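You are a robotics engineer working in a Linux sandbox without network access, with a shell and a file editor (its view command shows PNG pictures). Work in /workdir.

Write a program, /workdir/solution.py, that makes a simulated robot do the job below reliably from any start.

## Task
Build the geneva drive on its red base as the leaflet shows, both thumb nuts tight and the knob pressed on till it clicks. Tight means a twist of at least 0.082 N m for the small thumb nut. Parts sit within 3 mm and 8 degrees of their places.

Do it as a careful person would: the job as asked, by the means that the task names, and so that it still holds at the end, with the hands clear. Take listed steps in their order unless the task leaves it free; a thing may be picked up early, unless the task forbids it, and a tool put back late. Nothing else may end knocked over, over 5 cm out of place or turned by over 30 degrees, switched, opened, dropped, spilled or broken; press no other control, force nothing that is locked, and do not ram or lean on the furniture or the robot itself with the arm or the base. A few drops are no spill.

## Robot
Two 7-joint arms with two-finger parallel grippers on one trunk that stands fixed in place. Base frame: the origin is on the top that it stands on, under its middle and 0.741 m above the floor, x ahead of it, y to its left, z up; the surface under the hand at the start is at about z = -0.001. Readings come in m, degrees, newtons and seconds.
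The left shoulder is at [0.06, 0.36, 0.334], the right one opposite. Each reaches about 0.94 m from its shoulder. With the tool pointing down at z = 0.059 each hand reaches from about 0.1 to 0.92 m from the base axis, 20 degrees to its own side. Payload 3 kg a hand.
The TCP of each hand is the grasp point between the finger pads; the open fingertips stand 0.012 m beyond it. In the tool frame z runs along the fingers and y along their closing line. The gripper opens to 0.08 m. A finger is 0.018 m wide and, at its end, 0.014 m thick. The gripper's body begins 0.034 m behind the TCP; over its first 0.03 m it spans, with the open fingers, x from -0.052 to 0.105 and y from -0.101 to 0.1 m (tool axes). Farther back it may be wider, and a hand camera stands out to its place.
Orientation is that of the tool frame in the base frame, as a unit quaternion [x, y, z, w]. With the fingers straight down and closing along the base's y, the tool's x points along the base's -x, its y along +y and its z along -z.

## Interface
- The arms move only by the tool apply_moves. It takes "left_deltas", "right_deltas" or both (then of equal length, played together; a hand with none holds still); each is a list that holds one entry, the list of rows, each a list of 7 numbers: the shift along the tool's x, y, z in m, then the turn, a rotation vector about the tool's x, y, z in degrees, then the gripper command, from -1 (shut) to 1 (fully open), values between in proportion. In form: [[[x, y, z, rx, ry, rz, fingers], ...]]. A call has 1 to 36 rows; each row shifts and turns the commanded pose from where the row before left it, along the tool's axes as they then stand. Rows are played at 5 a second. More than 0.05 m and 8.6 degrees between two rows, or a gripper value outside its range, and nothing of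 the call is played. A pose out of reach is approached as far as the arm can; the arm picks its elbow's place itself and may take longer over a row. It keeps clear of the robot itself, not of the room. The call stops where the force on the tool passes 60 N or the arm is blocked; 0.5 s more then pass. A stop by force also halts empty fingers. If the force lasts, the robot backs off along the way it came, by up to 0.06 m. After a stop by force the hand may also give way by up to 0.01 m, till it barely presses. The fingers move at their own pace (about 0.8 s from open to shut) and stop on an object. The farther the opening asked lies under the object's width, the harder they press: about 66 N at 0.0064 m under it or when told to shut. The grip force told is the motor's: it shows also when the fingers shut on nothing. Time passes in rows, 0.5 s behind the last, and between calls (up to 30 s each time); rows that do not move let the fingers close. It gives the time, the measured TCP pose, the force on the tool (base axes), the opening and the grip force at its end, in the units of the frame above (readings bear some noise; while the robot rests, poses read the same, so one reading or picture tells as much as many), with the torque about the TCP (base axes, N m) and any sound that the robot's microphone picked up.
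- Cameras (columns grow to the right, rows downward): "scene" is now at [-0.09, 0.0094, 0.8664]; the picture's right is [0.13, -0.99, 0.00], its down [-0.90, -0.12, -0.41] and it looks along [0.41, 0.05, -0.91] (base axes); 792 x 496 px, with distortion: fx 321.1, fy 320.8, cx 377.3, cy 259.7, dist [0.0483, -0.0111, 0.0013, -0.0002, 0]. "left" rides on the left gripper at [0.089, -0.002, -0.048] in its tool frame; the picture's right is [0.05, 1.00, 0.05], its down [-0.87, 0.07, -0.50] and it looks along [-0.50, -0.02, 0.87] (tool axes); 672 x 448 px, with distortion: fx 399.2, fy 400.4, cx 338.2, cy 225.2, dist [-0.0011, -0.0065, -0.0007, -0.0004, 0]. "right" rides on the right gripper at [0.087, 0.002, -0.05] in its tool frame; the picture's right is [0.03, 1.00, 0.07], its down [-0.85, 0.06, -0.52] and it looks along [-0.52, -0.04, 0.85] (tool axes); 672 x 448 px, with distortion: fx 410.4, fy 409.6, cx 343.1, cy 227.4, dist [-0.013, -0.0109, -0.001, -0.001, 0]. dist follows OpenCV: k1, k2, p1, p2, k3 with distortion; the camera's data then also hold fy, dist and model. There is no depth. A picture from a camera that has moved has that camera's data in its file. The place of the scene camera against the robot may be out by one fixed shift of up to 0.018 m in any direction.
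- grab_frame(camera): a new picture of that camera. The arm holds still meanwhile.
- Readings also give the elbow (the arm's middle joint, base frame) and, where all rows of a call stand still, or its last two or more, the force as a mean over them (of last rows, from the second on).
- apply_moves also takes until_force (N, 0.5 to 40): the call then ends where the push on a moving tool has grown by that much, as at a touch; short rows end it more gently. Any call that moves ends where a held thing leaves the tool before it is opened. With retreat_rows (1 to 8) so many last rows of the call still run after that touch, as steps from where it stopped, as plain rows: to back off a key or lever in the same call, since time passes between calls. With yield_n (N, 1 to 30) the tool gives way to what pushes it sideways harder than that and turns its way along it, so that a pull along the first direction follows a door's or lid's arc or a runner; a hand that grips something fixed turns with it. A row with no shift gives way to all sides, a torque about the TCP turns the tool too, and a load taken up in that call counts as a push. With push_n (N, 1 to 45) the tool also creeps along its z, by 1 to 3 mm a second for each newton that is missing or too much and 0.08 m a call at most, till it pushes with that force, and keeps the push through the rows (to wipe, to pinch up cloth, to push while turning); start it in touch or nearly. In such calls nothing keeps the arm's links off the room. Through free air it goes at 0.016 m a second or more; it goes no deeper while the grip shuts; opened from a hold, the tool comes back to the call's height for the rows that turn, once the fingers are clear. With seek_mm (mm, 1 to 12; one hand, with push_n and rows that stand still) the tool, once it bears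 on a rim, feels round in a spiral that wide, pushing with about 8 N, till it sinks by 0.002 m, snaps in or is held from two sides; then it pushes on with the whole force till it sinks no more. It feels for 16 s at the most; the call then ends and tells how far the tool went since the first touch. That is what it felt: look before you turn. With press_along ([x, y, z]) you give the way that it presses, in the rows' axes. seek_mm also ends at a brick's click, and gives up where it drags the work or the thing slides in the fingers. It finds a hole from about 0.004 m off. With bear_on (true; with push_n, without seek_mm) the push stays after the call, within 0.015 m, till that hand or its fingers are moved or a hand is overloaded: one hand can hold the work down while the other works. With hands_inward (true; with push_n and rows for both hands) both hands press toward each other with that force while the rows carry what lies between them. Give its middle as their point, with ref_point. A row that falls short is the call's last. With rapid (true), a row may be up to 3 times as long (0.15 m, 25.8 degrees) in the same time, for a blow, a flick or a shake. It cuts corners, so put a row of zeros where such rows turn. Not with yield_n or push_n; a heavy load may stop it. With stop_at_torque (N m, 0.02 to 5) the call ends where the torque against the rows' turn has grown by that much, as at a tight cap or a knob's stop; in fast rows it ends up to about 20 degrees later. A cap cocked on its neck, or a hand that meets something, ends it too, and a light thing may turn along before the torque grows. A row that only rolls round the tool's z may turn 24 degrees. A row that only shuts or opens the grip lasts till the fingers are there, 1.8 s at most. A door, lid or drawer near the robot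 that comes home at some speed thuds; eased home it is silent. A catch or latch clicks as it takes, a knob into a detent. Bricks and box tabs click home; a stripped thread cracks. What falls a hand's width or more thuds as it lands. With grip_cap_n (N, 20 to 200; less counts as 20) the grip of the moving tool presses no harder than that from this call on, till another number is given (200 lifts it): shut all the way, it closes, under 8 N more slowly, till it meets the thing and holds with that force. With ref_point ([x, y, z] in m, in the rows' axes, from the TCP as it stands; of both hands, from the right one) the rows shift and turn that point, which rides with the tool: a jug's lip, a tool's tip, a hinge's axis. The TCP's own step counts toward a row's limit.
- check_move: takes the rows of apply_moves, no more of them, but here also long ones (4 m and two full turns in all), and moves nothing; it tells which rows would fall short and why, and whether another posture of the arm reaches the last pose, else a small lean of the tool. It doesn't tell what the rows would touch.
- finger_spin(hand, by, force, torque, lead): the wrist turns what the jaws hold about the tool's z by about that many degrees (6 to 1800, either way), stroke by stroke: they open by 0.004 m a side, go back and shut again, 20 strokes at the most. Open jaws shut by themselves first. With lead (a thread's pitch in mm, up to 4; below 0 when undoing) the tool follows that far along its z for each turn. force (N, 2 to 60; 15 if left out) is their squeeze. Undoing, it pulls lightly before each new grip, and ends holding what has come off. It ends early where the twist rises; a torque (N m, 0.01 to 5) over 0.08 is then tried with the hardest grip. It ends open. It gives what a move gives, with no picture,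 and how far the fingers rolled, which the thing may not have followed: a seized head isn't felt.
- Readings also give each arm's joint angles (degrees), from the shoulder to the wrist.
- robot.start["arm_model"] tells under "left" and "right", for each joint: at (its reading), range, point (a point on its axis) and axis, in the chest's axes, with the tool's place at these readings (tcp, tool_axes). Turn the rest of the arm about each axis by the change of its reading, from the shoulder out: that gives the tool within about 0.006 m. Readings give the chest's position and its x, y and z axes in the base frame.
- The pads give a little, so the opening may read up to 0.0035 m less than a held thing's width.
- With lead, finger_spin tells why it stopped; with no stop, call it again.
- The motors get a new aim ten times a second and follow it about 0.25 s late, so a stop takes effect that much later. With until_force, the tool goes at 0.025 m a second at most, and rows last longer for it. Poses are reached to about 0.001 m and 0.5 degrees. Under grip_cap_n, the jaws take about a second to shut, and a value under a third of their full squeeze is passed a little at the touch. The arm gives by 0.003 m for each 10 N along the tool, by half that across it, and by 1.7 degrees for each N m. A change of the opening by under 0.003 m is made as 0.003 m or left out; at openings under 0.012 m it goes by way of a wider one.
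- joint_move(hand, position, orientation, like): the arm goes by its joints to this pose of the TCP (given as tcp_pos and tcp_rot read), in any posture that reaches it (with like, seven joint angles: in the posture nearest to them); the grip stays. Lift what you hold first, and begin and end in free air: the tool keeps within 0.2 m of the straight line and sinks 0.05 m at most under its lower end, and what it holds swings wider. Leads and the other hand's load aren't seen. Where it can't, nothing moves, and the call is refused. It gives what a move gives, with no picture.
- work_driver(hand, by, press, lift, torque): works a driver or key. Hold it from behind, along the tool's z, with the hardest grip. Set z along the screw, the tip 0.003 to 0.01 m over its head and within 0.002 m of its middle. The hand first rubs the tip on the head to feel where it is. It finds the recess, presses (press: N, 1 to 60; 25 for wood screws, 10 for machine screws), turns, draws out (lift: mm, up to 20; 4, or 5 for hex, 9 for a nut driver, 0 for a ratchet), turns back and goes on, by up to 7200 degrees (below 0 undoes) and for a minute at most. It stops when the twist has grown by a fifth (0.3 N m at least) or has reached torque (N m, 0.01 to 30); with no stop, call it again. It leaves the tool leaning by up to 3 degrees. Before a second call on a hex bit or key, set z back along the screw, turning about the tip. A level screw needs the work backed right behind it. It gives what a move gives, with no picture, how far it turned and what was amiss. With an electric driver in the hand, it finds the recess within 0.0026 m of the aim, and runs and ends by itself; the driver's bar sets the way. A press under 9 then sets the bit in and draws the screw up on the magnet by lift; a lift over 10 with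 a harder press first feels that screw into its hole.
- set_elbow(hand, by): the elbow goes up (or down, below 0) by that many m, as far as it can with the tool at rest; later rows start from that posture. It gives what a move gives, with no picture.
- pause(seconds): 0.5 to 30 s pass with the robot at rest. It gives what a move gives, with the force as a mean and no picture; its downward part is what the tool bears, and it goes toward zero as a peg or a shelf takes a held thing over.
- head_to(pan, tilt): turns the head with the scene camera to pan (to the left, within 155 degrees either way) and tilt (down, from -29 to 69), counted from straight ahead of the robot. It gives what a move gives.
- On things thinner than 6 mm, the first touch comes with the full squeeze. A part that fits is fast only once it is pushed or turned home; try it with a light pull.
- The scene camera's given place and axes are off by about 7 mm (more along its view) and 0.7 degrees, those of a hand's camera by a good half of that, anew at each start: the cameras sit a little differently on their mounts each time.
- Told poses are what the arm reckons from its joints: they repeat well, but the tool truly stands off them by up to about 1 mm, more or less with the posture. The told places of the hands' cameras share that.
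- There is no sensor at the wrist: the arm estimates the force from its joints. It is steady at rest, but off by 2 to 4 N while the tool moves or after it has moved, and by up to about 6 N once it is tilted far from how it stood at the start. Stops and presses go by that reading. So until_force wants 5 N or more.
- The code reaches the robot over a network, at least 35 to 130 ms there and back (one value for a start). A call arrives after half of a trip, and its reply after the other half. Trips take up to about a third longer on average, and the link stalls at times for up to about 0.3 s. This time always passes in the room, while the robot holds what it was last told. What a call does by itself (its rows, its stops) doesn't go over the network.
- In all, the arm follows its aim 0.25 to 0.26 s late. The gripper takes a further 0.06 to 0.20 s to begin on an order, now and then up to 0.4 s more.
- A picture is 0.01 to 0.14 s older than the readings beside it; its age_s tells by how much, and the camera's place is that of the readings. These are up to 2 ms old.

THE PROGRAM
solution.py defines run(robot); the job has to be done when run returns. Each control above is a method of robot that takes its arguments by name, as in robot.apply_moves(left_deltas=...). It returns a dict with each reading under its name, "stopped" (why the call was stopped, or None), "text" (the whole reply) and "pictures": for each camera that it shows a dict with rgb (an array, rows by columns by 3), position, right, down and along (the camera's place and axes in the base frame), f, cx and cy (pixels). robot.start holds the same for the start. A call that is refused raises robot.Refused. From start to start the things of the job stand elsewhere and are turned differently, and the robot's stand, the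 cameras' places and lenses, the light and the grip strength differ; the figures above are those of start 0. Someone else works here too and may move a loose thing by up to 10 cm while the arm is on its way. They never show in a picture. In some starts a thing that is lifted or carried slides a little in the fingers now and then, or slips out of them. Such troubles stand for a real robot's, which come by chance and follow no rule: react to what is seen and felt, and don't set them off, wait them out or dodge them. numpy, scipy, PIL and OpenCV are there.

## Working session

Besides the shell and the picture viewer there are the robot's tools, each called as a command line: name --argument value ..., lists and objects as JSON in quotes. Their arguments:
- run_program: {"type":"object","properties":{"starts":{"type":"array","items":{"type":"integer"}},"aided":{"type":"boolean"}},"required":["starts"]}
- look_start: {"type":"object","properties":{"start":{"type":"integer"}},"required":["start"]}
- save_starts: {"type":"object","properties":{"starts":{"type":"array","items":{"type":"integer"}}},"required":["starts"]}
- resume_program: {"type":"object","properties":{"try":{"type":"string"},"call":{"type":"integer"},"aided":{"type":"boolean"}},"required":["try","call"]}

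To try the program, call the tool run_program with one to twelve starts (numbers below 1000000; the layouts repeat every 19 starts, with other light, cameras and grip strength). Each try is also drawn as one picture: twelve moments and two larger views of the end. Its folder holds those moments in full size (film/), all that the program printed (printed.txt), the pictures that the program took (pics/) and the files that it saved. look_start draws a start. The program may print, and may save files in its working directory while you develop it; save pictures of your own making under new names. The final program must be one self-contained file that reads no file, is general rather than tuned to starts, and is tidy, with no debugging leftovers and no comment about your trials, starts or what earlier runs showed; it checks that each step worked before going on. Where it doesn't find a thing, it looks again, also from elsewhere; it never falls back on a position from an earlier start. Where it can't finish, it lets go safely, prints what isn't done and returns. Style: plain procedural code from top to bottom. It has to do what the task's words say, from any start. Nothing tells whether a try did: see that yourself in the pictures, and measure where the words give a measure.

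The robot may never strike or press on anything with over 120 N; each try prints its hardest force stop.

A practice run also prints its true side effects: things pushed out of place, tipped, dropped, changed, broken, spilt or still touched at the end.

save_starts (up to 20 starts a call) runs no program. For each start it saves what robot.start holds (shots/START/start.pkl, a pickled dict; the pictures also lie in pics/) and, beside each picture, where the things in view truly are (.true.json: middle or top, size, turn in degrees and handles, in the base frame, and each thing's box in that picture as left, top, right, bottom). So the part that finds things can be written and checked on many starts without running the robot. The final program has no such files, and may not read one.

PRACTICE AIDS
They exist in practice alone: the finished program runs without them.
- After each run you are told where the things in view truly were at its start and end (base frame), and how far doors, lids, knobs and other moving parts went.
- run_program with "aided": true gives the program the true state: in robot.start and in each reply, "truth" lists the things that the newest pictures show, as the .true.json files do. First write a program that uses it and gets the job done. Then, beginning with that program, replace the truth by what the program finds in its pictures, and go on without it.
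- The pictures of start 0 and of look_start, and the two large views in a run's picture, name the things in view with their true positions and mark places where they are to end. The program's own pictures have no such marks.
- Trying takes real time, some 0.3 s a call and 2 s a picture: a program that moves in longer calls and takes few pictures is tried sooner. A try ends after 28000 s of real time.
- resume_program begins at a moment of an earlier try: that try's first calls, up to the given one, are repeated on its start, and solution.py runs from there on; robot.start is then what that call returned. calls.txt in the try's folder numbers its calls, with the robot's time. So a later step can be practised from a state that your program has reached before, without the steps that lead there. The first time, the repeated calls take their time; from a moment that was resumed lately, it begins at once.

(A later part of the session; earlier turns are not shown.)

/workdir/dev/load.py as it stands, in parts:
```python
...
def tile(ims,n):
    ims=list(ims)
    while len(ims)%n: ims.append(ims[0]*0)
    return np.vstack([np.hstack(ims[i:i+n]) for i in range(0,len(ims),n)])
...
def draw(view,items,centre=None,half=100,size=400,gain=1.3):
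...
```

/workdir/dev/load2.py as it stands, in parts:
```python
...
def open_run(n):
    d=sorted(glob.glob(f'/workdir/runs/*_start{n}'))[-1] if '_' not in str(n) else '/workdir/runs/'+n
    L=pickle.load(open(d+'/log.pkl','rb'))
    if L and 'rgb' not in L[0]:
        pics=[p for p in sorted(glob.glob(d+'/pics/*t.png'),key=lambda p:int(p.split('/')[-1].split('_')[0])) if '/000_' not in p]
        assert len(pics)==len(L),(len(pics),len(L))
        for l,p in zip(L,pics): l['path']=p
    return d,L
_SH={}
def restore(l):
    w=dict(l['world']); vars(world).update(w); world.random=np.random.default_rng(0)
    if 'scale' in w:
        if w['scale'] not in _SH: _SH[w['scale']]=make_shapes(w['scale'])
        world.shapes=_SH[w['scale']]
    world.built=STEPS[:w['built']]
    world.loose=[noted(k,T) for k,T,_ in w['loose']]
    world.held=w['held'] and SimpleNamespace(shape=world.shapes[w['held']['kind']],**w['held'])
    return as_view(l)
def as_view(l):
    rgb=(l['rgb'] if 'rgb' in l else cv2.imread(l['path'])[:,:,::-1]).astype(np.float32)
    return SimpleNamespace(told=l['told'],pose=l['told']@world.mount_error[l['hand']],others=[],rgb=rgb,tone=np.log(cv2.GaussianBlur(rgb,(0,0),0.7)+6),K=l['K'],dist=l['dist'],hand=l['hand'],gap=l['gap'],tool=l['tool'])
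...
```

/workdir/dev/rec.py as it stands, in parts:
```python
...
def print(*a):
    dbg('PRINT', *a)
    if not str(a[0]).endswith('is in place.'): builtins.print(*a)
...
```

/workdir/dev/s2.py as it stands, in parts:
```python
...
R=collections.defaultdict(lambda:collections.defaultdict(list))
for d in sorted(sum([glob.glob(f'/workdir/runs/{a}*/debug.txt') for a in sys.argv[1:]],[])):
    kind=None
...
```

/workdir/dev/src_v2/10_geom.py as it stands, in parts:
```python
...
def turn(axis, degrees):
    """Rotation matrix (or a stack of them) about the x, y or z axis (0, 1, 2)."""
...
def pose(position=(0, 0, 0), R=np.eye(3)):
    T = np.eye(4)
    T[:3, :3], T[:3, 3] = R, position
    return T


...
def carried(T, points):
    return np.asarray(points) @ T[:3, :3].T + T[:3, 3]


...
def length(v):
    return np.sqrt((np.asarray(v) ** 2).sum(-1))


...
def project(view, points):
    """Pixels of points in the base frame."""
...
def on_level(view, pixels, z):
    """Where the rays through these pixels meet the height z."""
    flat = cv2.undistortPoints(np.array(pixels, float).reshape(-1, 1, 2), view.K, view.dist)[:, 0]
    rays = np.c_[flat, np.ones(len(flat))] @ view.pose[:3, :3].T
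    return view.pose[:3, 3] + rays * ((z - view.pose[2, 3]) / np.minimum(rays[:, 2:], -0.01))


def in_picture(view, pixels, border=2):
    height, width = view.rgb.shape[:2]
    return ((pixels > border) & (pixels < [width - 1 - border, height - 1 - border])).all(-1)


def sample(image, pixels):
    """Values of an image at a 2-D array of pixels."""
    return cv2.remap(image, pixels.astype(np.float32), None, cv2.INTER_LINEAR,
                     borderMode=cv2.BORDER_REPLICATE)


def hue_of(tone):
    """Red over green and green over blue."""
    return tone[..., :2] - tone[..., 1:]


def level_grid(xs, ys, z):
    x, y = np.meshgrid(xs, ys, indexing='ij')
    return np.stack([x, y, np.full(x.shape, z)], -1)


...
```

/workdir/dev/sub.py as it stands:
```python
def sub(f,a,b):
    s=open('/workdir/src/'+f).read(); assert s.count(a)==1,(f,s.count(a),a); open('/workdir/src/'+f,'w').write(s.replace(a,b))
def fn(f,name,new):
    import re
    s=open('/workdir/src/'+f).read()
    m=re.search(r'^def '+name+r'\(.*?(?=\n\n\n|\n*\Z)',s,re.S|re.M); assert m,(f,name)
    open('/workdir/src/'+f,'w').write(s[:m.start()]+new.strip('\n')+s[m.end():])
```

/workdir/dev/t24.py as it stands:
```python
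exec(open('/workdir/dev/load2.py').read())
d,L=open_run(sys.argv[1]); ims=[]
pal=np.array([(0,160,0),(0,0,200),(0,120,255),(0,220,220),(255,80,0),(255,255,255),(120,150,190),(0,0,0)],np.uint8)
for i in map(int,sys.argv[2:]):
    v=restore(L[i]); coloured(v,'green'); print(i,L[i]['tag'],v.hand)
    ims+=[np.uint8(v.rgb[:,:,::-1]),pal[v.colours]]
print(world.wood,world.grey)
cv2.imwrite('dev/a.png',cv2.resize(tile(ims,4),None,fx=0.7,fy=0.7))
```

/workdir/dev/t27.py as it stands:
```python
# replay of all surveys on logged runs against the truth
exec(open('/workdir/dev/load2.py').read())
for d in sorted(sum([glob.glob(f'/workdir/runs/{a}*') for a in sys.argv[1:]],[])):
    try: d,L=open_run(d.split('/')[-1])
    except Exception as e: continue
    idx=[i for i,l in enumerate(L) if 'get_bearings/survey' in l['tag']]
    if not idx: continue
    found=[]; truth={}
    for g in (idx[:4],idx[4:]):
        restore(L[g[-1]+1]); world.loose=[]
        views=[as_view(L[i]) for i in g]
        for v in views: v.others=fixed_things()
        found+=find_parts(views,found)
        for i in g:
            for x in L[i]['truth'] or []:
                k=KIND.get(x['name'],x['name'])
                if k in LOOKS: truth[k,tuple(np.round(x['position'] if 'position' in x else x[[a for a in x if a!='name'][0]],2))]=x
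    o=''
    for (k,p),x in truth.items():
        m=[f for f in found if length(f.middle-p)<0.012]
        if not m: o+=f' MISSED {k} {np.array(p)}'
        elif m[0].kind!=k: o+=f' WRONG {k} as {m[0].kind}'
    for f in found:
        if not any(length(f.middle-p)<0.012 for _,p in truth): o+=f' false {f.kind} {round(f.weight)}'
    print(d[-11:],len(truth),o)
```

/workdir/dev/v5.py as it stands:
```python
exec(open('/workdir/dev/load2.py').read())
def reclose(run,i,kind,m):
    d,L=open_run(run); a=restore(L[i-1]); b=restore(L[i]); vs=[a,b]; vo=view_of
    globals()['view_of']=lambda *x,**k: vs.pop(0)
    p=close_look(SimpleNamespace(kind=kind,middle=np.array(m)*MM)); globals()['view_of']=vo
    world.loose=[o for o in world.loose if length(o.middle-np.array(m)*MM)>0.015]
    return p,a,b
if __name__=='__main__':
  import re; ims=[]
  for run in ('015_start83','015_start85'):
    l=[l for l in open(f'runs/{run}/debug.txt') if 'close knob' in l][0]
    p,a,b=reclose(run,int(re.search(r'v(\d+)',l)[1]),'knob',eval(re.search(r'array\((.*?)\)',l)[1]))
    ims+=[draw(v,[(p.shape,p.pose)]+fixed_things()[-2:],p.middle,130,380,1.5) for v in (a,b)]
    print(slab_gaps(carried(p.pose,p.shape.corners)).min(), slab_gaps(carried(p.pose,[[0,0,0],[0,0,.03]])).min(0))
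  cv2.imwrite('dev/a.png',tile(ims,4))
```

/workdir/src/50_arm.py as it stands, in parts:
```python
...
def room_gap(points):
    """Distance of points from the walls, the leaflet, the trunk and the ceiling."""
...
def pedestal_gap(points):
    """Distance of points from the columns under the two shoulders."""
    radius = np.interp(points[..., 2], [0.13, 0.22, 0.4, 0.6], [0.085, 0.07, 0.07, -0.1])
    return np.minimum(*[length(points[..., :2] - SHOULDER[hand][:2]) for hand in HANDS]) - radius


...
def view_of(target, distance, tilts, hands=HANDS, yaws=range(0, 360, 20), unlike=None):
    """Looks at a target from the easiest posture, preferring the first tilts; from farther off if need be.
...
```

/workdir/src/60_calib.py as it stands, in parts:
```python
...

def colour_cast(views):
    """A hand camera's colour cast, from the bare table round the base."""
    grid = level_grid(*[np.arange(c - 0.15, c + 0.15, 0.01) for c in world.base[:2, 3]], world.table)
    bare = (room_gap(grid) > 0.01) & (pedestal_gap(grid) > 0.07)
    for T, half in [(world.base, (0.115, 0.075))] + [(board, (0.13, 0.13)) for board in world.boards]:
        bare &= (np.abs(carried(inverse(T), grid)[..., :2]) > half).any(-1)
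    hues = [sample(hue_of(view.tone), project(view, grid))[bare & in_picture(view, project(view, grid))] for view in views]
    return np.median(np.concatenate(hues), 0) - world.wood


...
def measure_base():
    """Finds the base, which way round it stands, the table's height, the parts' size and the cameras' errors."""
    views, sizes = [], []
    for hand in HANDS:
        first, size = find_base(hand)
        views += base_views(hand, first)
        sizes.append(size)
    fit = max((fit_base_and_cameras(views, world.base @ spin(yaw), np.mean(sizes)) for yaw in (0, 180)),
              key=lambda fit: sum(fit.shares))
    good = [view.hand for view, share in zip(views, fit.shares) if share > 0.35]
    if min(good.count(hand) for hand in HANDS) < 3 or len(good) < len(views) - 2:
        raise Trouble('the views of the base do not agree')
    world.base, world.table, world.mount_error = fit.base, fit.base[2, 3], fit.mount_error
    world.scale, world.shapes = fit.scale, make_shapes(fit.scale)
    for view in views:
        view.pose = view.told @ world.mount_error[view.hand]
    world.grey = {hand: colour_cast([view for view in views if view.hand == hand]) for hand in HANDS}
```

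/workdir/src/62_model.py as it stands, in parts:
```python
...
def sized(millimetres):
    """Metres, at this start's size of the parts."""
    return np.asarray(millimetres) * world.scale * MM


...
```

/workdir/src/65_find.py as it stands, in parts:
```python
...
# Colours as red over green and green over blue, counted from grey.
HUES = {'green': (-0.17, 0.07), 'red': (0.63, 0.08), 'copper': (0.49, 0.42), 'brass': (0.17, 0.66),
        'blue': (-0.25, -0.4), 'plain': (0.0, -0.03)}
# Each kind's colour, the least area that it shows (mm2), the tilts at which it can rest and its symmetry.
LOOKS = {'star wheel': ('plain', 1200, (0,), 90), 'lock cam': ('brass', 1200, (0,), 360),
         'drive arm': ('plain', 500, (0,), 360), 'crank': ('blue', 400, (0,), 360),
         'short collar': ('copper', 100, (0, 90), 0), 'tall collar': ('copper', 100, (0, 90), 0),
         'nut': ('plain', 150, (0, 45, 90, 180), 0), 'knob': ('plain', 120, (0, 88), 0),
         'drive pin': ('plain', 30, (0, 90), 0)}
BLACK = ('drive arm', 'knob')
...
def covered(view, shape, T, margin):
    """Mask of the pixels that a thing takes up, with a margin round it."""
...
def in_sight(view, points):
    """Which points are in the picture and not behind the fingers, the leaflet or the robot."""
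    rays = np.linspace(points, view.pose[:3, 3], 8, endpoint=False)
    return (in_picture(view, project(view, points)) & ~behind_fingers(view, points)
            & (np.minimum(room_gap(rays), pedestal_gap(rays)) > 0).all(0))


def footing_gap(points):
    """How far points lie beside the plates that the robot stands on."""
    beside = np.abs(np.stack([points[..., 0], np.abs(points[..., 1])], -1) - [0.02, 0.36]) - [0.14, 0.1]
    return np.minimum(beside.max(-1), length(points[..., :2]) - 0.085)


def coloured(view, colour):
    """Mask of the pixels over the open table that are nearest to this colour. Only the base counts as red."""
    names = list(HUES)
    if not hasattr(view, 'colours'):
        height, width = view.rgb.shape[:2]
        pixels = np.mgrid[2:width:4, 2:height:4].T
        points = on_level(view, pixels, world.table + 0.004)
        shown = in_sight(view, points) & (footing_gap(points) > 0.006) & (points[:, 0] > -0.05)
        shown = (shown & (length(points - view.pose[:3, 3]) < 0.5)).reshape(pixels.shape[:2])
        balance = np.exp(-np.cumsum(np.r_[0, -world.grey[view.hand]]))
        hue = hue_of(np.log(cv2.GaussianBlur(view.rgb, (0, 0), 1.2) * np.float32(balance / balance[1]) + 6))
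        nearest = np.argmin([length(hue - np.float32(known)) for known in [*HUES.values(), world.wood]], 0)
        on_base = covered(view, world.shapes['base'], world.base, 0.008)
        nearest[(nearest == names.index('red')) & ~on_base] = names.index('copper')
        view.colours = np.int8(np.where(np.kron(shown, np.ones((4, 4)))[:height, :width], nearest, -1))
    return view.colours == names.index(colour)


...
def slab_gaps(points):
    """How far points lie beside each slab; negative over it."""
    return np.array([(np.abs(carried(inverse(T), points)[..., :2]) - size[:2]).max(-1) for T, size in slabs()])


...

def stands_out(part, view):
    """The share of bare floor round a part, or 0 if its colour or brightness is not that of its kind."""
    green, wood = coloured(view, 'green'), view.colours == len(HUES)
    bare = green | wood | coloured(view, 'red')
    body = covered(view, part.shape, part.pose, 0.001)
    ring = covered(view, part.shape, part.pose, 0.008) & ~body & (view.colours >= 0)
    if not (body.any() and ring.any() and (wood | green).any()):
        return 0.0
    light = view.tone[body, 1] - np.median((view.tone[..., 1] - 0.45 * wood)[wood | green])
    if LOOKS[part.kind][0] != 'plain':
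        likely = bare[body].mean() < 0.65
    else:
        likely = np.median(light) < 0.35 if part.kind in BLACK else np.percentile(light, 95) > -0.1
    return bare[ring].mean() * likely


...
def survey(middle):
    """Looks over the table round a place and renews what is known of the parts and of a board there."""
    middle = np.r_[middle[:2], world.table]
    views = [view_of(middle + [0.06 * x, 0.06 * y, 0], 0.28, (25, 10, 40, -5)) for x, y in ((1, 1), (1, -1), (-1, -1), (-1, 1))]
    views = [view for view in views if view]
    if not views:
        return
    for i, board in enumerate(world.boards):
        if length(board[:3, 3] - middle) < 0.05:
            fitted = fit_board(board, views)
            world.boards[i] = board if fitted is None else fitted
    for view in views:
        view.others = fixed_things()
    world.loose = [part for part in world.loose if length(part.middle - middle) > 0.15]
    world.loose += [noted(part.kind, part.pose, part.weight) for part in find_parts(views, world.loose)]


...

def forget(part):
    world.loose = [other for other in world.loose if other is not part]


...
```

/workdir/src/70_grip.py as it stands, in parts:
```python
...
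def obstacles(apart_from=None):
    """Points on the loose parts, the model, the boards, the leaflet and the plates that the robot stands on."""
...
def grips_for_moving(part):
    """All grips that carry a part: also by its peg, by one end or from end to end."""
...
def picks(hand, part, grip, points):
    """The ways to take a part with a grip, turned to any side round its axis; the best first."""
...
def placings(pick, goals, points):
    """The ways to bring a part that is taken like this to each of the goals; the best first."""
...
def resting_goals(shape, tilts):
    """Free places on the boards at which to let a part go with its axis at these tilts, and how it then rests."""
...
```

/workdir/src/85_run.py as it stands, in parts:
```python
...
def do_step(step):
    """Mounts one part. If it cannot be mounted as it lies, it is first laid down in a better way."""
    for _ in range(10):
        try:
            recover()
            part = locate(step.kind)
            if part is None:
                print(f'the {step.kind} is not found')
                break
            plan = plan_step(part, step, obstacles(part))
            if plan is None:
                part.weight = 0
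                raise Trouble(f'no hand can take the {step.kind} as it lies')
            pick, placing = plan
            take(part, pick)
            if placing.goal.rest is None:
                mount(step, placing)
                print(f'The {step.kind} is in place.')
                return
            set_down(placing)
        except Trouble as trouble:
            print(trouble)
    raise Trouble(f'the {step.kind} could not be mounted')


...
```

resume_program --try "023_start102" --call 288

```text
start 102: the program ran to its end; ended at 811 s after 6 calls; force stops 0; side effects: the hand isn't clear of gv star; picture: runs/026_start102/film.png
truly, at the start (base frame, m): model base middle [0.313, 0.089, 0.036], turned 81.0 degrees; short collar middle [0.293, 0.455, 0.009], turned -3.0 degrees; tall collar middle [0.225, 0.319, 0.009], turned 150.0 degrees; drive arm middle [0.286, 0.259, 0.029], turned -136.0 degrees; drive pin middle [0.452, 0.23, 0.01], turned 146.0 degrees; lock cam middle [0.454, 0.382, 0.02], turned 27.0 degrees; star wheel middle [0.231, -0.203, 0.019], turned -62.0 degrees; blue crank middle [0.415, -0.156, 0.019], turned 111.0 degrees; small thumb nut middle [0.431, -0.289, 0.018], turned 109.0 degrees; small thumb nut middle [0.313, -0.26, 0.018], turned -106.0 degrees; crank knob middle [0.221, -0.306, 0.007], turned 58.0 degrees; geneva drive leaflet middle [0.59, 0.013, 0.13], turned -85.0 degrees; star board middle [0.345, -0.239, 0.004], turned -67.0 degrees; cam board middle [0.353, 0.339, 0.004], turned -89.0 degrees
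truly, at the end (base frame, m): model base middle [0.31, 0.091, 0.036], turned 82.0 degrees; drive arm middle [0.293, 0.059, 0.043], turned 173.0 degrees; drive pin middle [0.259, 0.064, 0.038], turned 101.0 degrees; lock cam middle [0.311, 0.057, 0.044], turned 173.0 degrees; star wheel middle [0.315, 0.124, 0.044], turned -8.0 degrees; blue crank middle [0.325, 0.055, 0.064], turned 172.0 degrees; small thumb nut middle [0.315, 0.124, 0.063], turned -63.0 degrees; small thumb nut middle [0.306, 0.058, 0.074], turned -170.0 degrees; crank knob middle [0.221, -0.306, 0.007], turned 58.0 degrees; cam board middle [0.353, 0.339, 0.004], turned -89.0 degrees; geneva drive leaflet middle [0.59, 0.013, 0.13], turned -85.0 degrees; star board middle [0.345, -0.239, 0.004], turned -67.0 degrees
638 [317.4 121.1  79.2] [ 0.  0. 60.] 38.8 [26, 4, 15, 164, -5, 13, -83] 420.0 None 
670 [317.5 121.6  78.3] [ -0.   0. 121.] 38.8 [12, 4, 28, 164, -10, 12, -141] 420.0 None 
701 [314.7 123.4  74.1] [  -0.    0. -178.] 39.4 [-23, 10, 57, 163, -35, 15, -184] 420.0 None 
741 [314.7 123.5  72.5] [ 1.  0. 62.] 38.4 [0, 6, 38, 164, -18, 13, -76] 420.0 None 
772 [314.3 123.6  71.4] [  2.  -0. 123.] 38.4 [-15, 9, 50, 162, -27, 15, -131] 420.0 None 
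811 [314.6 123.4  70.9] [ 1.  1. 20.] 38.1 [5, 6, 34, 164, -14, 13, -36] 309.0 the twist at the wrist rose to the torque asked for
```

```bash
cd /workdir && cat dev/t22.py; cut -c1-200 runs/023_start99/debug.txt | head -26; grep -E "close (crank|lock)|take lock" runs/023_start9[26]/debug.txt | cut -c1-200 | head -12
```

```text
__name__='x'; exec(open('/workdir/dev/v5.py').read())
import re
for a in sys.argv[1:]:
    run,kind=a.split(':'); kind=kind.replace('_',' ')
    l=[l for l in open(f'runs/{run}/debug.txt') if 'close '+kind+' (' in l][0]
    part,a,b=reclose(run,int(re.search(r'v(\d+)',l)[1]),kind,eval(re.search(r'array\((.*?)\)',l)[1])); step=STEPS[len(world.built)]
    for i in range(4):
        t0=time.time(); plan=plan_step(part,step,obstacles())
        if plan is None: print(run,'NO PLAN',round(time.time()-t0,1)); break
        pk,pl=plan; G=inverse(pk.pose); tilt=np.degrees(np.arctan2(G[2,0],-G[2,2]))
        print(run,kind,pk.hand,'tilt',round(tilt),'tcp in part',G[:3,3]*1000,'costs',round(pk.cost,1),round(pl.cost,1),'w',round(pk.width*1000),round((pk.opening-pk.width)*1000),'t',round(time.time()-t0,1))
        if pl.goal.rest is None: break
        part=noted(part.kind,pl.goal.rest)
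[32 t44 v9] base [286.08  69.2   -6.64] -133.5 scale 0.9549 {'left': array([-0.06,  0.07], dtype=float32), 'right': array([-0.03,  0.12], dtype=float32)}
[40 t54 v13] survey [ 0.4  -0.23 -0.01] [('crank', [483.0, -169.0, 14.0], 568), ('star wheel', [297.0, -167.0, 14.0], 1505), ('nut', [443.0, -258.0, 12.0], 313), ('knob', [384.0, -264.0, 13.0], 192), 
[51 t78 v17] survey [ 0.29  0.32 -0.01] [('lock cam', [253.0, 413.0, 14.0], 1028), ('short collar', [311.0, 163.0, -0.0], 25), ('tall collar', [176.0, 231.0, 4.0], 283), ('drive arm', [321.0, 246.0, 2
[57 t92 v19] close short collar None
[65 t100 v23] survey [ 0.31  0.16 -0.  ] [('lock cam', [253.0, 413.0, 14.0], 1028), ('tall collar', [176.0, 231.0, 4.0], 283), ('drive pin', [399.0, 376.0, 1.0], 31), ('short collar', [200.0, 49.0, 1.
[71 t116 v25] close short collar ('short collar', array([203.06,  49.79,   0.45]), 'lean', 90, 'weight', 42)
[71 t116 v25] PRINT no hand can take the short collar as it lies
[77 t126 v27] close short collar ('short collar', array([210.37,  56.99,   1.3 ]), 'lean', 90, 'weight', 47)
[77 t126 v27] PRINT no hand can take the short collar as it lies
[81 t136 v29] close short collar ('short collar', array([202.14,  48.26,   2.96]), 'lean', 90, 'weight', 76)
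[81 t136 v29] PRINT no hand can take the short collar as it lies
[88 t149 v31] close short collar ('short collar', array([204.2 ,  50.57,   0.66]), 'lean', 90, 'weight', 41)
[88 t149 v31] PRINT no hand can take the short collar as it lies
[94 t161 v33] close short collar ('short collar', array([201.1 ,  47.49,   0.47]), 'lean', 90, 'weight', 76)
[94 t161 v33] PRINT no hand can take the short collar as it lies
[100 t172 v35] close short collar ('short collar', array([203.75,  50.28,   0.5 ]), 'lean', 90, 'weight', 44)
[100 t172 v35] PRINT no hand can take the short collar as it lies
[105 t181 v37] close short collar ('short collar', array([204.36,  51.07,   0.38]), 'lean', 90, 'weight', 40)
[105 t181 v37] PRINT no hand can take the short collar as it lies
[111 t193 v39] close short collar ('short collar', array([201.37,  47.48,   1.27]), 'lean', 90, 'weight', 89)
[111 t193 v39] PRINT no hand can take the short collar as it lies
[118 t206 v41] close short collar ('short collar', array([202.22,  48.5 ,  18.08]), 'lean', 90, 'weight', 46)
[118 t206 v41] take short collar left tilt -174 w 11.5 cost 7.4 [ 68.  -8.  -3. 167.  -1.  21. -67.]
[126 t236 v42]     take share 0.14 [-0.27 -0.99  0.03]
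[126 t236 v42] PRINT the short collar is no longer where it was
[133 t245 v44] close short collar ('short collar', array([200.83,  47.79,   1.56]), 'lean', 90, 'weight', 80)
runs/023_start92/debug.txt:[179 t254 v39] close lock cam ('lock cam', array([518.08, 256.91,  13.27]), 'lean', 0, 'weight', 1008)
runs/023_start92/debug.txt:[179 t254 v39] take lock cam left tilt 0 w 25.8 cost 0.7 [ 13.  16.  -0. 144.   0.  20.  -7.]
runs/023_start92/debug.txt:[224 t316 v49] close crank ('crank', array([ 424.05, -171.83,    9.76]), 'lean', 32, 'weight', 730)
runs/023_start92/debug.txt:[228 t321 v51] close crank ('crank', array([ 424.11, -172.08,    9.7 ]), 'lean', 32, 'weight', 781)
runs/023_start92/debug.txt:[232 t326 v53] close crank ('crank', array([ 424.05, -172.02,    9.14]), 'lean', 32, 'weight', 810)
runs/023_start92/debug.txt:[236 t331 v55] close crank ('crank', array([ 423.84, -171.99,    9.43]), 'lean', 32, 'weight', 810)
runs/023_start92/debug.txt:[240 t336 v57] close crank ('crank', array([ 424.09, -172.03,    9.51]), 'lean', 32, 'weight', 788)
runs/023_start92/debug.txt:[244 t341 v59] close crank ('crank', array([ 424.24, -171.95,   10.17]), 'lean', 32, 'weight', 693)
runs/023_start92/debug.txt:[248 t346 v61] close crank ('crank', array([ 424.18, -172.16,    9.3 ]), 'lean', 32, 'weight', 805)
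runs/023_start92/debug.txt:[252 t351 v63] close crank ('crank', array([ 424.11, -172.06,    9.59]), 'lean', 32, 'weight', 812)
runs/023_start92/debug.txt:[256 t357 v65] close crank ('crank', array([ 424.04, -172.24,    8.91]), 'lean', 32, 'weight', 717)
runs/023_start92/debug.txt:[260 t362 v67] close crank ('crank', array([ 424.18, -172.02,    9.29]), 'lean', 32, 'weight', 751)
```

```bash
cd /workdir; sed -n 3p runs/023_start99/debug.txt; python3 dev/t24.py 023_start99 14 15 16 17 24 25
```

```text
[51 t78 v17] survey [ 0.29  0.32 -0.01] [('lock cam', [253.0, 413.0, 14.0], 1028), ('short collar', [311.0, 163.0, -0.0], 25), ('tall collar', [176.0, 231.0, 4.0], 283), ('drive arm', [321.0, 246.0, 24.0], 631), ('drive pin', [399.0, 376.0, 1.0], 31), ('drive pin', [265.0, 193.0, 5.0], 66)]
14 get_bearings/survey/view_of right
15 get_bearings/survey/view_of right
16 get_bearings/survey/view_of right
17 get_bearings/survey/view_of right
24 locate/close_look/view_of right
25 locate/close_look/view_of right
[0.058 0.252] {'left': array([-0.058,  0.067], dtype=float32), 'right': array([-0.029,  0.122], dtype=float32)}
```

View /workdir/dev/a.png

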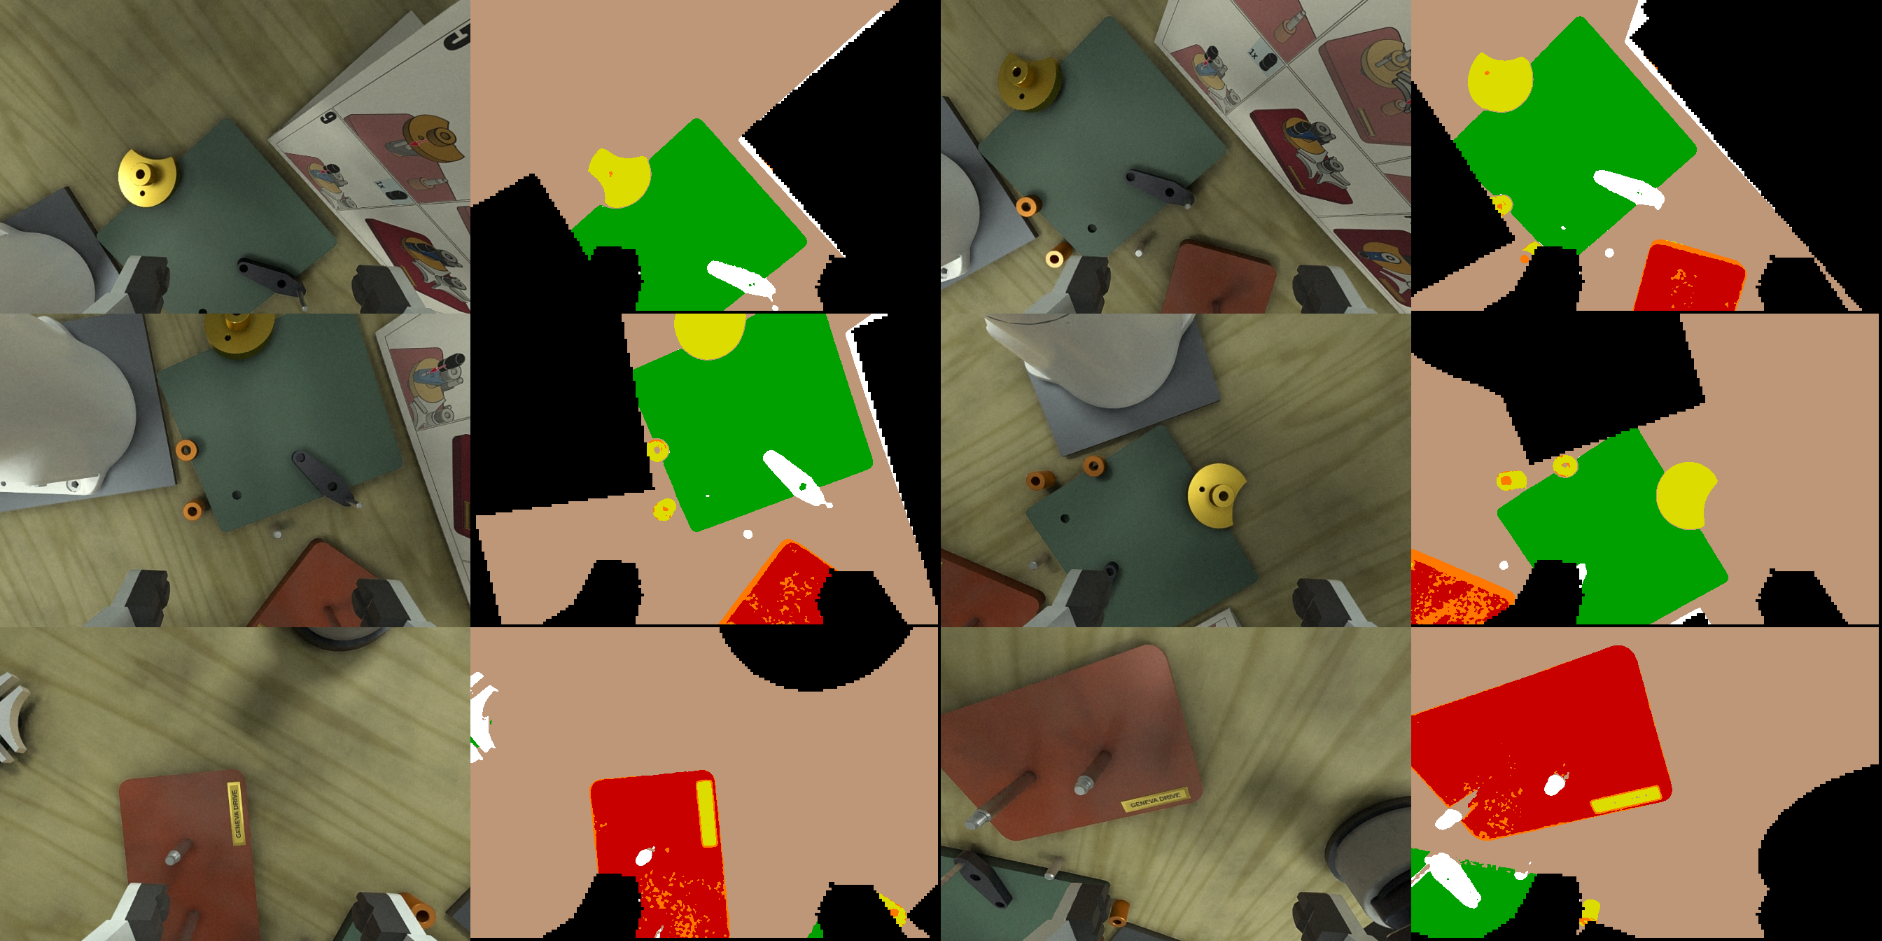

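```bash
cd /workdir && cat > dev/t28.py <<'P'
# hue statistics
exec(open('/workdir/dev/load2.py').read())
import collections
im=np.full((900,900,3),255,np.uint8)
col={'board':(0,160,0),'base':(0,0,200),'short collar':(0,120,255),'tall collar':(0,80,160),'lock cam':(0,200,200),'crank':(255,80,0),'star wheel':(150,150,150),'nut':(200,0,200),'drive arm':(0,0,0),'knob':(80,0,80),'drive pin':(255,200,0),'wood':(120,150,190)}
P=lambda h:(int(350+h[0]*500),int(500-h[1]*500))
seen=set()
for d in sorted(sum([glob.glob(f'/workdir/runs/{a}*') for a in sys.argv[1:]],[])):
    try: d,L=open_run(d.split('/')[-1])
    except Exception as e: continue
    idx=[i for i,l in enumerate(L) if 'get_bearings/survey' in l['tag']]
    if not idx or d.split('_')[-1] in seen: continue
    seen.add(d.split('_')[-1]); R=collections.defaultdict(list)
    restore(L[idx[-1]+1])
    for i in idx+[1,2,6,7]:
        v=as_view(L[i]); balance = np.exp(-np.cumsum(np.r_[0, -world.grey[v.hand]]))
        hue = hue_of(np.log(cv2.GaussianBlur(v.rgb, (0, 0), 1.2) * np.float32(balance / balance[1]) + 6))
        things=[(p.kind,p.shape,p.pose) for p,w in zip(world.loose,L[idx[-1]+1]['world']['loose']) if w[2]>55]+[('base',world.shapes['base'],world.base)]+[('board',world.shapes['board'],b) for b in world.boards]
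        for k,s,T in things:
            pts=carried(T,s.core[::len(s.core)//60+1]); ok=in_sight(v,pts)
            if ok.mean()>0.7: R[k,v.hand].append(np.median(sample(hue,project(v,pts[ok])[None])[0],0))
    for (k,h),hs in R.items():
        for x in hs: cv2.circle(im,P(x),2,col[k],-1)
    cv2.circle(im,P(world.wood),5,col['wood'],-1)
for k,h in HUES.items(): cv2.drawMarker(im,P(h),(0,0,0),cv2.MARKER_CROSS,24,1); cv2.putText(im,k,P(h),0,0.5,(0,0,0))
for j,(k,c) in enumerate(col.items()): cv2.putText(im,k,(10,20+20*j),0,0.6,c,2)
cv2.imwrite('dev/a.png',im); print(len(seen))
P
python3 dev/t28.py 014 015 022 023
```

```text
25
```

View /workdir/dev/a.png

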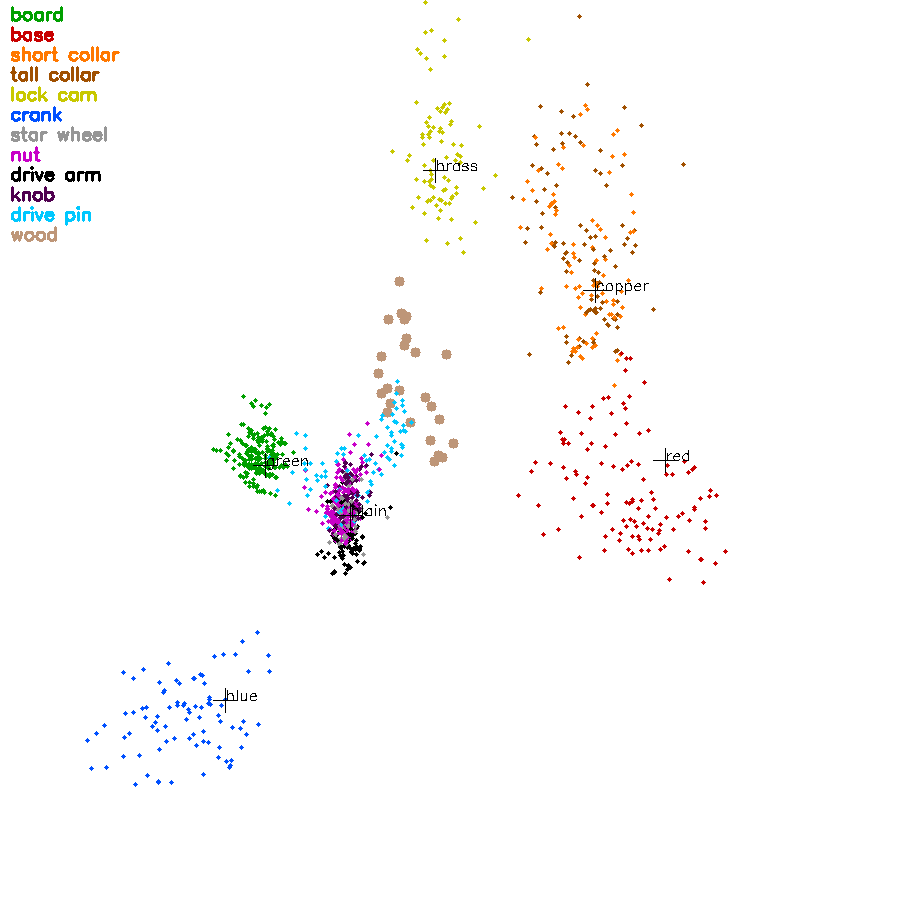

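```bash
cd /workdir && python3 - <<'P'
exec(open('dev/sub.py').read())
f='65_find.py'
sub(f,"""HUES = {'green': (-0.17, 0.07), 'red': (0.63, 0.08), 'copper': (0.49, 0.42), 'brass': (0.17, 0.66),
        'blue': (-0.25, -0.4), 'plain': (0.0, -0.03)}""","""HUES = [('green', (-0.17, 0.07)), ('copper', (0.47, 0.4)), ('copper', (0.45, 0.7)), ('brass', (0.17, 0.68)),
        ('blue', (-0.25, -0.38)), ('plain', (0.0, -0.03))]
COLOURS = ('green', 'copper', 'brass', 'blue', 'plain', 'red', 'wood')""")
fn(f,'coloured','''def coloured(view, *colours):
    """Mask of the pixels over the open table that are nearest to one of these colours. Only the base counts as red."""
    if not hasattr(view, 'colours'):
        height, width = view.rgb.shape[:2]
        pixels = np.mgrid[2:width:4, 2:height:4].T
        points = on_level(view, pixels, world.table + 0.004)
        shown = in_sight(view, points) & (footing_gap(points) > 0.006) & (points[:, 0] > -0.05)
        shown = (shown & (length(points - view.pose[:3, 3]) < 0.5)).reshape(pixels.shape[:2])
        balance = np.exp(-np.cumsum(np.r_[0, -world.grey[view.hand]]))
        hue = hue_of(np.log(cv2.GaussianBlur(view.rgb, (0, 0), 1.2) * np.float32(balance / balance[1]) + 6))
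        names, hues = zip(*HUES, ('red', world.red[view.hand]), ('wood', world.wood))
        nearest = np.argmin([length(hue - np.float32(known)) for known in hues], 0)
        nearest = np.int8([COLOURS.index(name) for name in names])[nearest]
        beside_base = ~covered(view, world.shapes['base'], world.base, 0.008)
        nearest[beside_base & (nearest == COLOURS.index('red'))] = COLOURS.index('copper')
        view.colours = np.where(np.kron(shown, np.ones((4, 4)))[:height, :width], nearest, np.int8(-1))
    return np.isin(view.colours, [COLOURS.index(colour) for colour in colours])
''')
fn(f,'stands_out','''def stands_out(part, view):
    """The share of bare floor round a part, or 0 if its colour or brightness is not that of its kind."""
    colour, floor = LOOKS[part.kind][0], coloured(view, 'green', 'wood')
    body = covered(view, part.shape, part.pose, 0.001)
    ring = covered(view, part.shape, part.pose, 0.008) & ~body & coloured(view, *COLOURS)
    if not (body.any() and ring.any() and floor.any()):
        return 0.0
    light = view.tone[body, 1] - np.median((view.tone[..., 1] - 0.45 * coloured(view, 'wood'))[floor])
    if colour != 'plain':
        likely = coloured(view, colour)[body].sum() > 0.2 * coloured(view, *COLOURS)[body].sum()
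    else:
        likely = np.median(light) < 0.35 if part.kind in BLACK else np.percentile(light, 95) > -0.1
    return coloured(view, 'green', 'wood', 'red')[ring].mean() * likely
''')
sub(f,"""    views = [view_of(middle + [0.06 * x, 0.06 * y, 0], 0.28, (25, 10, 40, -5)) for x, y in ((1, 1), (1, -1), (-1, -1), (-1, 1))]
""","""    corners = 0.085 * turn(2, world.random.uniform(0, 90) - np.arange(0, 360, 90))[:, :, 0]
    views = [view_of(middle + corner, 0.28, (25, 10, 40, -5)) for corner in corners]
""")
f='60_calib.py'
fn(f,'colour_cast','''def median_hue(views, points):
    hues = []
    for view in views:
        pixels = project(view, points)
        hues.append(sample(hue_of(view.tone), pixels[None])[0, in_picture(view, pixels)])
    return np.median(np.concatenate(hues), 0)


def measure_colours(views):
    """Notes each hand camera's colour cast, from the bare table round the base, and the base's red in it."""
    grid = level_grid(*[np.arange(c - 0.15, c + 0.15, 0.01) for c in world.base[:2, 3]], world.table)
    bare = (room_gap(grid) > 0.01) & (pedestal_gap(grid) > 0.07) & (slab_gaps(grid).min(0) > 0.02)
    plate = grid[slab_gaps(grid)[-1] < -0.01] + sized(14) * UP
    world.grey, world.red = {}, {}
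    for hand in HANDS:
        own = [view for view in views if view.hand == hand]
        world.grey[hand] = median_hue(own, grid[bare]) - world.wood
        world.red[hand] = median_hue(own, plate) - world.grey[hand]
''')
sub(f,"    world.grey = {hand: colour_cast([view for view in views if view.hand == hand]) for hand in HANDS}","    measure_colours(views)")
sub('85_run.py',"part.weight = 0","forget(part)")
s=open('dev/load2.py').read()
s=s.replace("    world.built=STEPS[:w['built']]\n","    world.built=STEPS[:w['built']]\n    if 'red' not in w and 'grey' in w:\n        if id(_CUR[0]) not in _RED:\n            g=world.grey; measure_colours([as_view(x) for x in _CUR[0] if 'measure_base' in x['tag']][-10:]); world.grey=g; _RED[id(_CUR[0])]=(world.red,_CUR[0])\n        world.red=_RED[id(_CUR[0])][0]\n")
s=s.replace("    return d,L\n_SH={}","    _CUR[0]=L\n    return d,L\n_SH={}; _CUR=[None]; _RED={}")
open('dev/load2.py','w').write(s)
s=open('dev/t24.py').read()
s=s.replace("[(0,160,0),(0,0,200),(0,120,255),(0,220,220),(255,80,0),(255,255,255),","[(0,160,0),(0,120,255),(0,220,220),(255,80,0),(255,255,255),(0,0,200),")
open('dev/t24.py','w').write(s)
P
python3 dev/t27.py 015 022 023 &
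cat > dev/t29.py <<'P'
exec(open('/workdir/dev/load2.py').read())
d,L=open_run(sys.argv[1]); i=int(sys.argv[2]); kind=sys.argv[3].replace('_',' ')
v=restore(L[i]); part=[p for p in world.loose if p.kind==kind][-1]
print(part.pose, 'room gap',room_gap(part.middle),world.leaflet[:3,3])
others=obstacles(part); around = np.concatenate([others[length(others - part.middle) < 0.2], carried(part.pose, part.shape.skin)])
wd=way_down; N=[0]
def way_down(*a,**k): N[0]+=1; return wd(*a,**k)
goals=resting_goals(part.shape,(0,15,-15)); print(len(goals))
for g in grips_for_moving(part):
    for h in HANDS:
        N[0]=0; ps=picks(h,part,g,around)
        if N[0]: print(h,round(g.width*1000),g.tool[:3,2],g.tool[:3,3]*1000,'clear',N[0],'picks',len(ps),[len(placings(p,goals,others)) for p in ps[:2]])
cv2.imwrite('dev/a.png',tile([draw(as_view(L[j]),[(part.shape,part.pose)],part.middle,220,600) for j in (i,i+1)],2))
P
python3 dev/t29.py 023_start92 50 crank; wait
```

```text
[[-0.538  0.661  0.522  0.408]
 [-0.808 -0.58  -0.098 -0.187]
 [ 0.239 -0.475  0.847  0.006]
 [ 0.     0.     0.     1.   ]] room gap 0.04052690253010996 [ 0.503 -0.003 -0.01 ]
72
left 24 [-0.5    0.    -0.866] [ 7.25   0.    14.541] clear 1 picks 0 []
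right 24 [-0.5    0.    -0.866] [ 7.25   0.    14.541] clear 1 picks 0 []
left 24 [ 0.5    0.    -0.866] [-7.25   0.    14.541] clear 1 picks 0 []
right 24 [ 0.5    0.    -0.866] [-7.25   0.    14.541] clear 1 picks 0 []
015_start76 10 
015_start77 10 
015_start78 10  false short collar 18 false tall collar 30
015_start79 10 
015_start81 10 
015_start82 10  false tall collar 24
015_start83 10  false drive pin 11 false short collar 30
015_start84 10 
015_start85 10  false drive pin 28
022_start86 10 
022_start87 10  false nut 11 false nut 37
022_start88 10  false drive pin 45
022_start89 10  false drive pin 21
022_start90 10  false drive pin 28
23_start102 10 
23_start104 10  false nut 21
023_start90 10 
023_start92 10  false drive pin 17
023_start93 10  false drive pin 11
023_start94 10  false drive pin 33 false nut 10
023_start95 10 
023_start96 10  false nut 28
023_start99 10  false short collar 50 false drive pin 31
```

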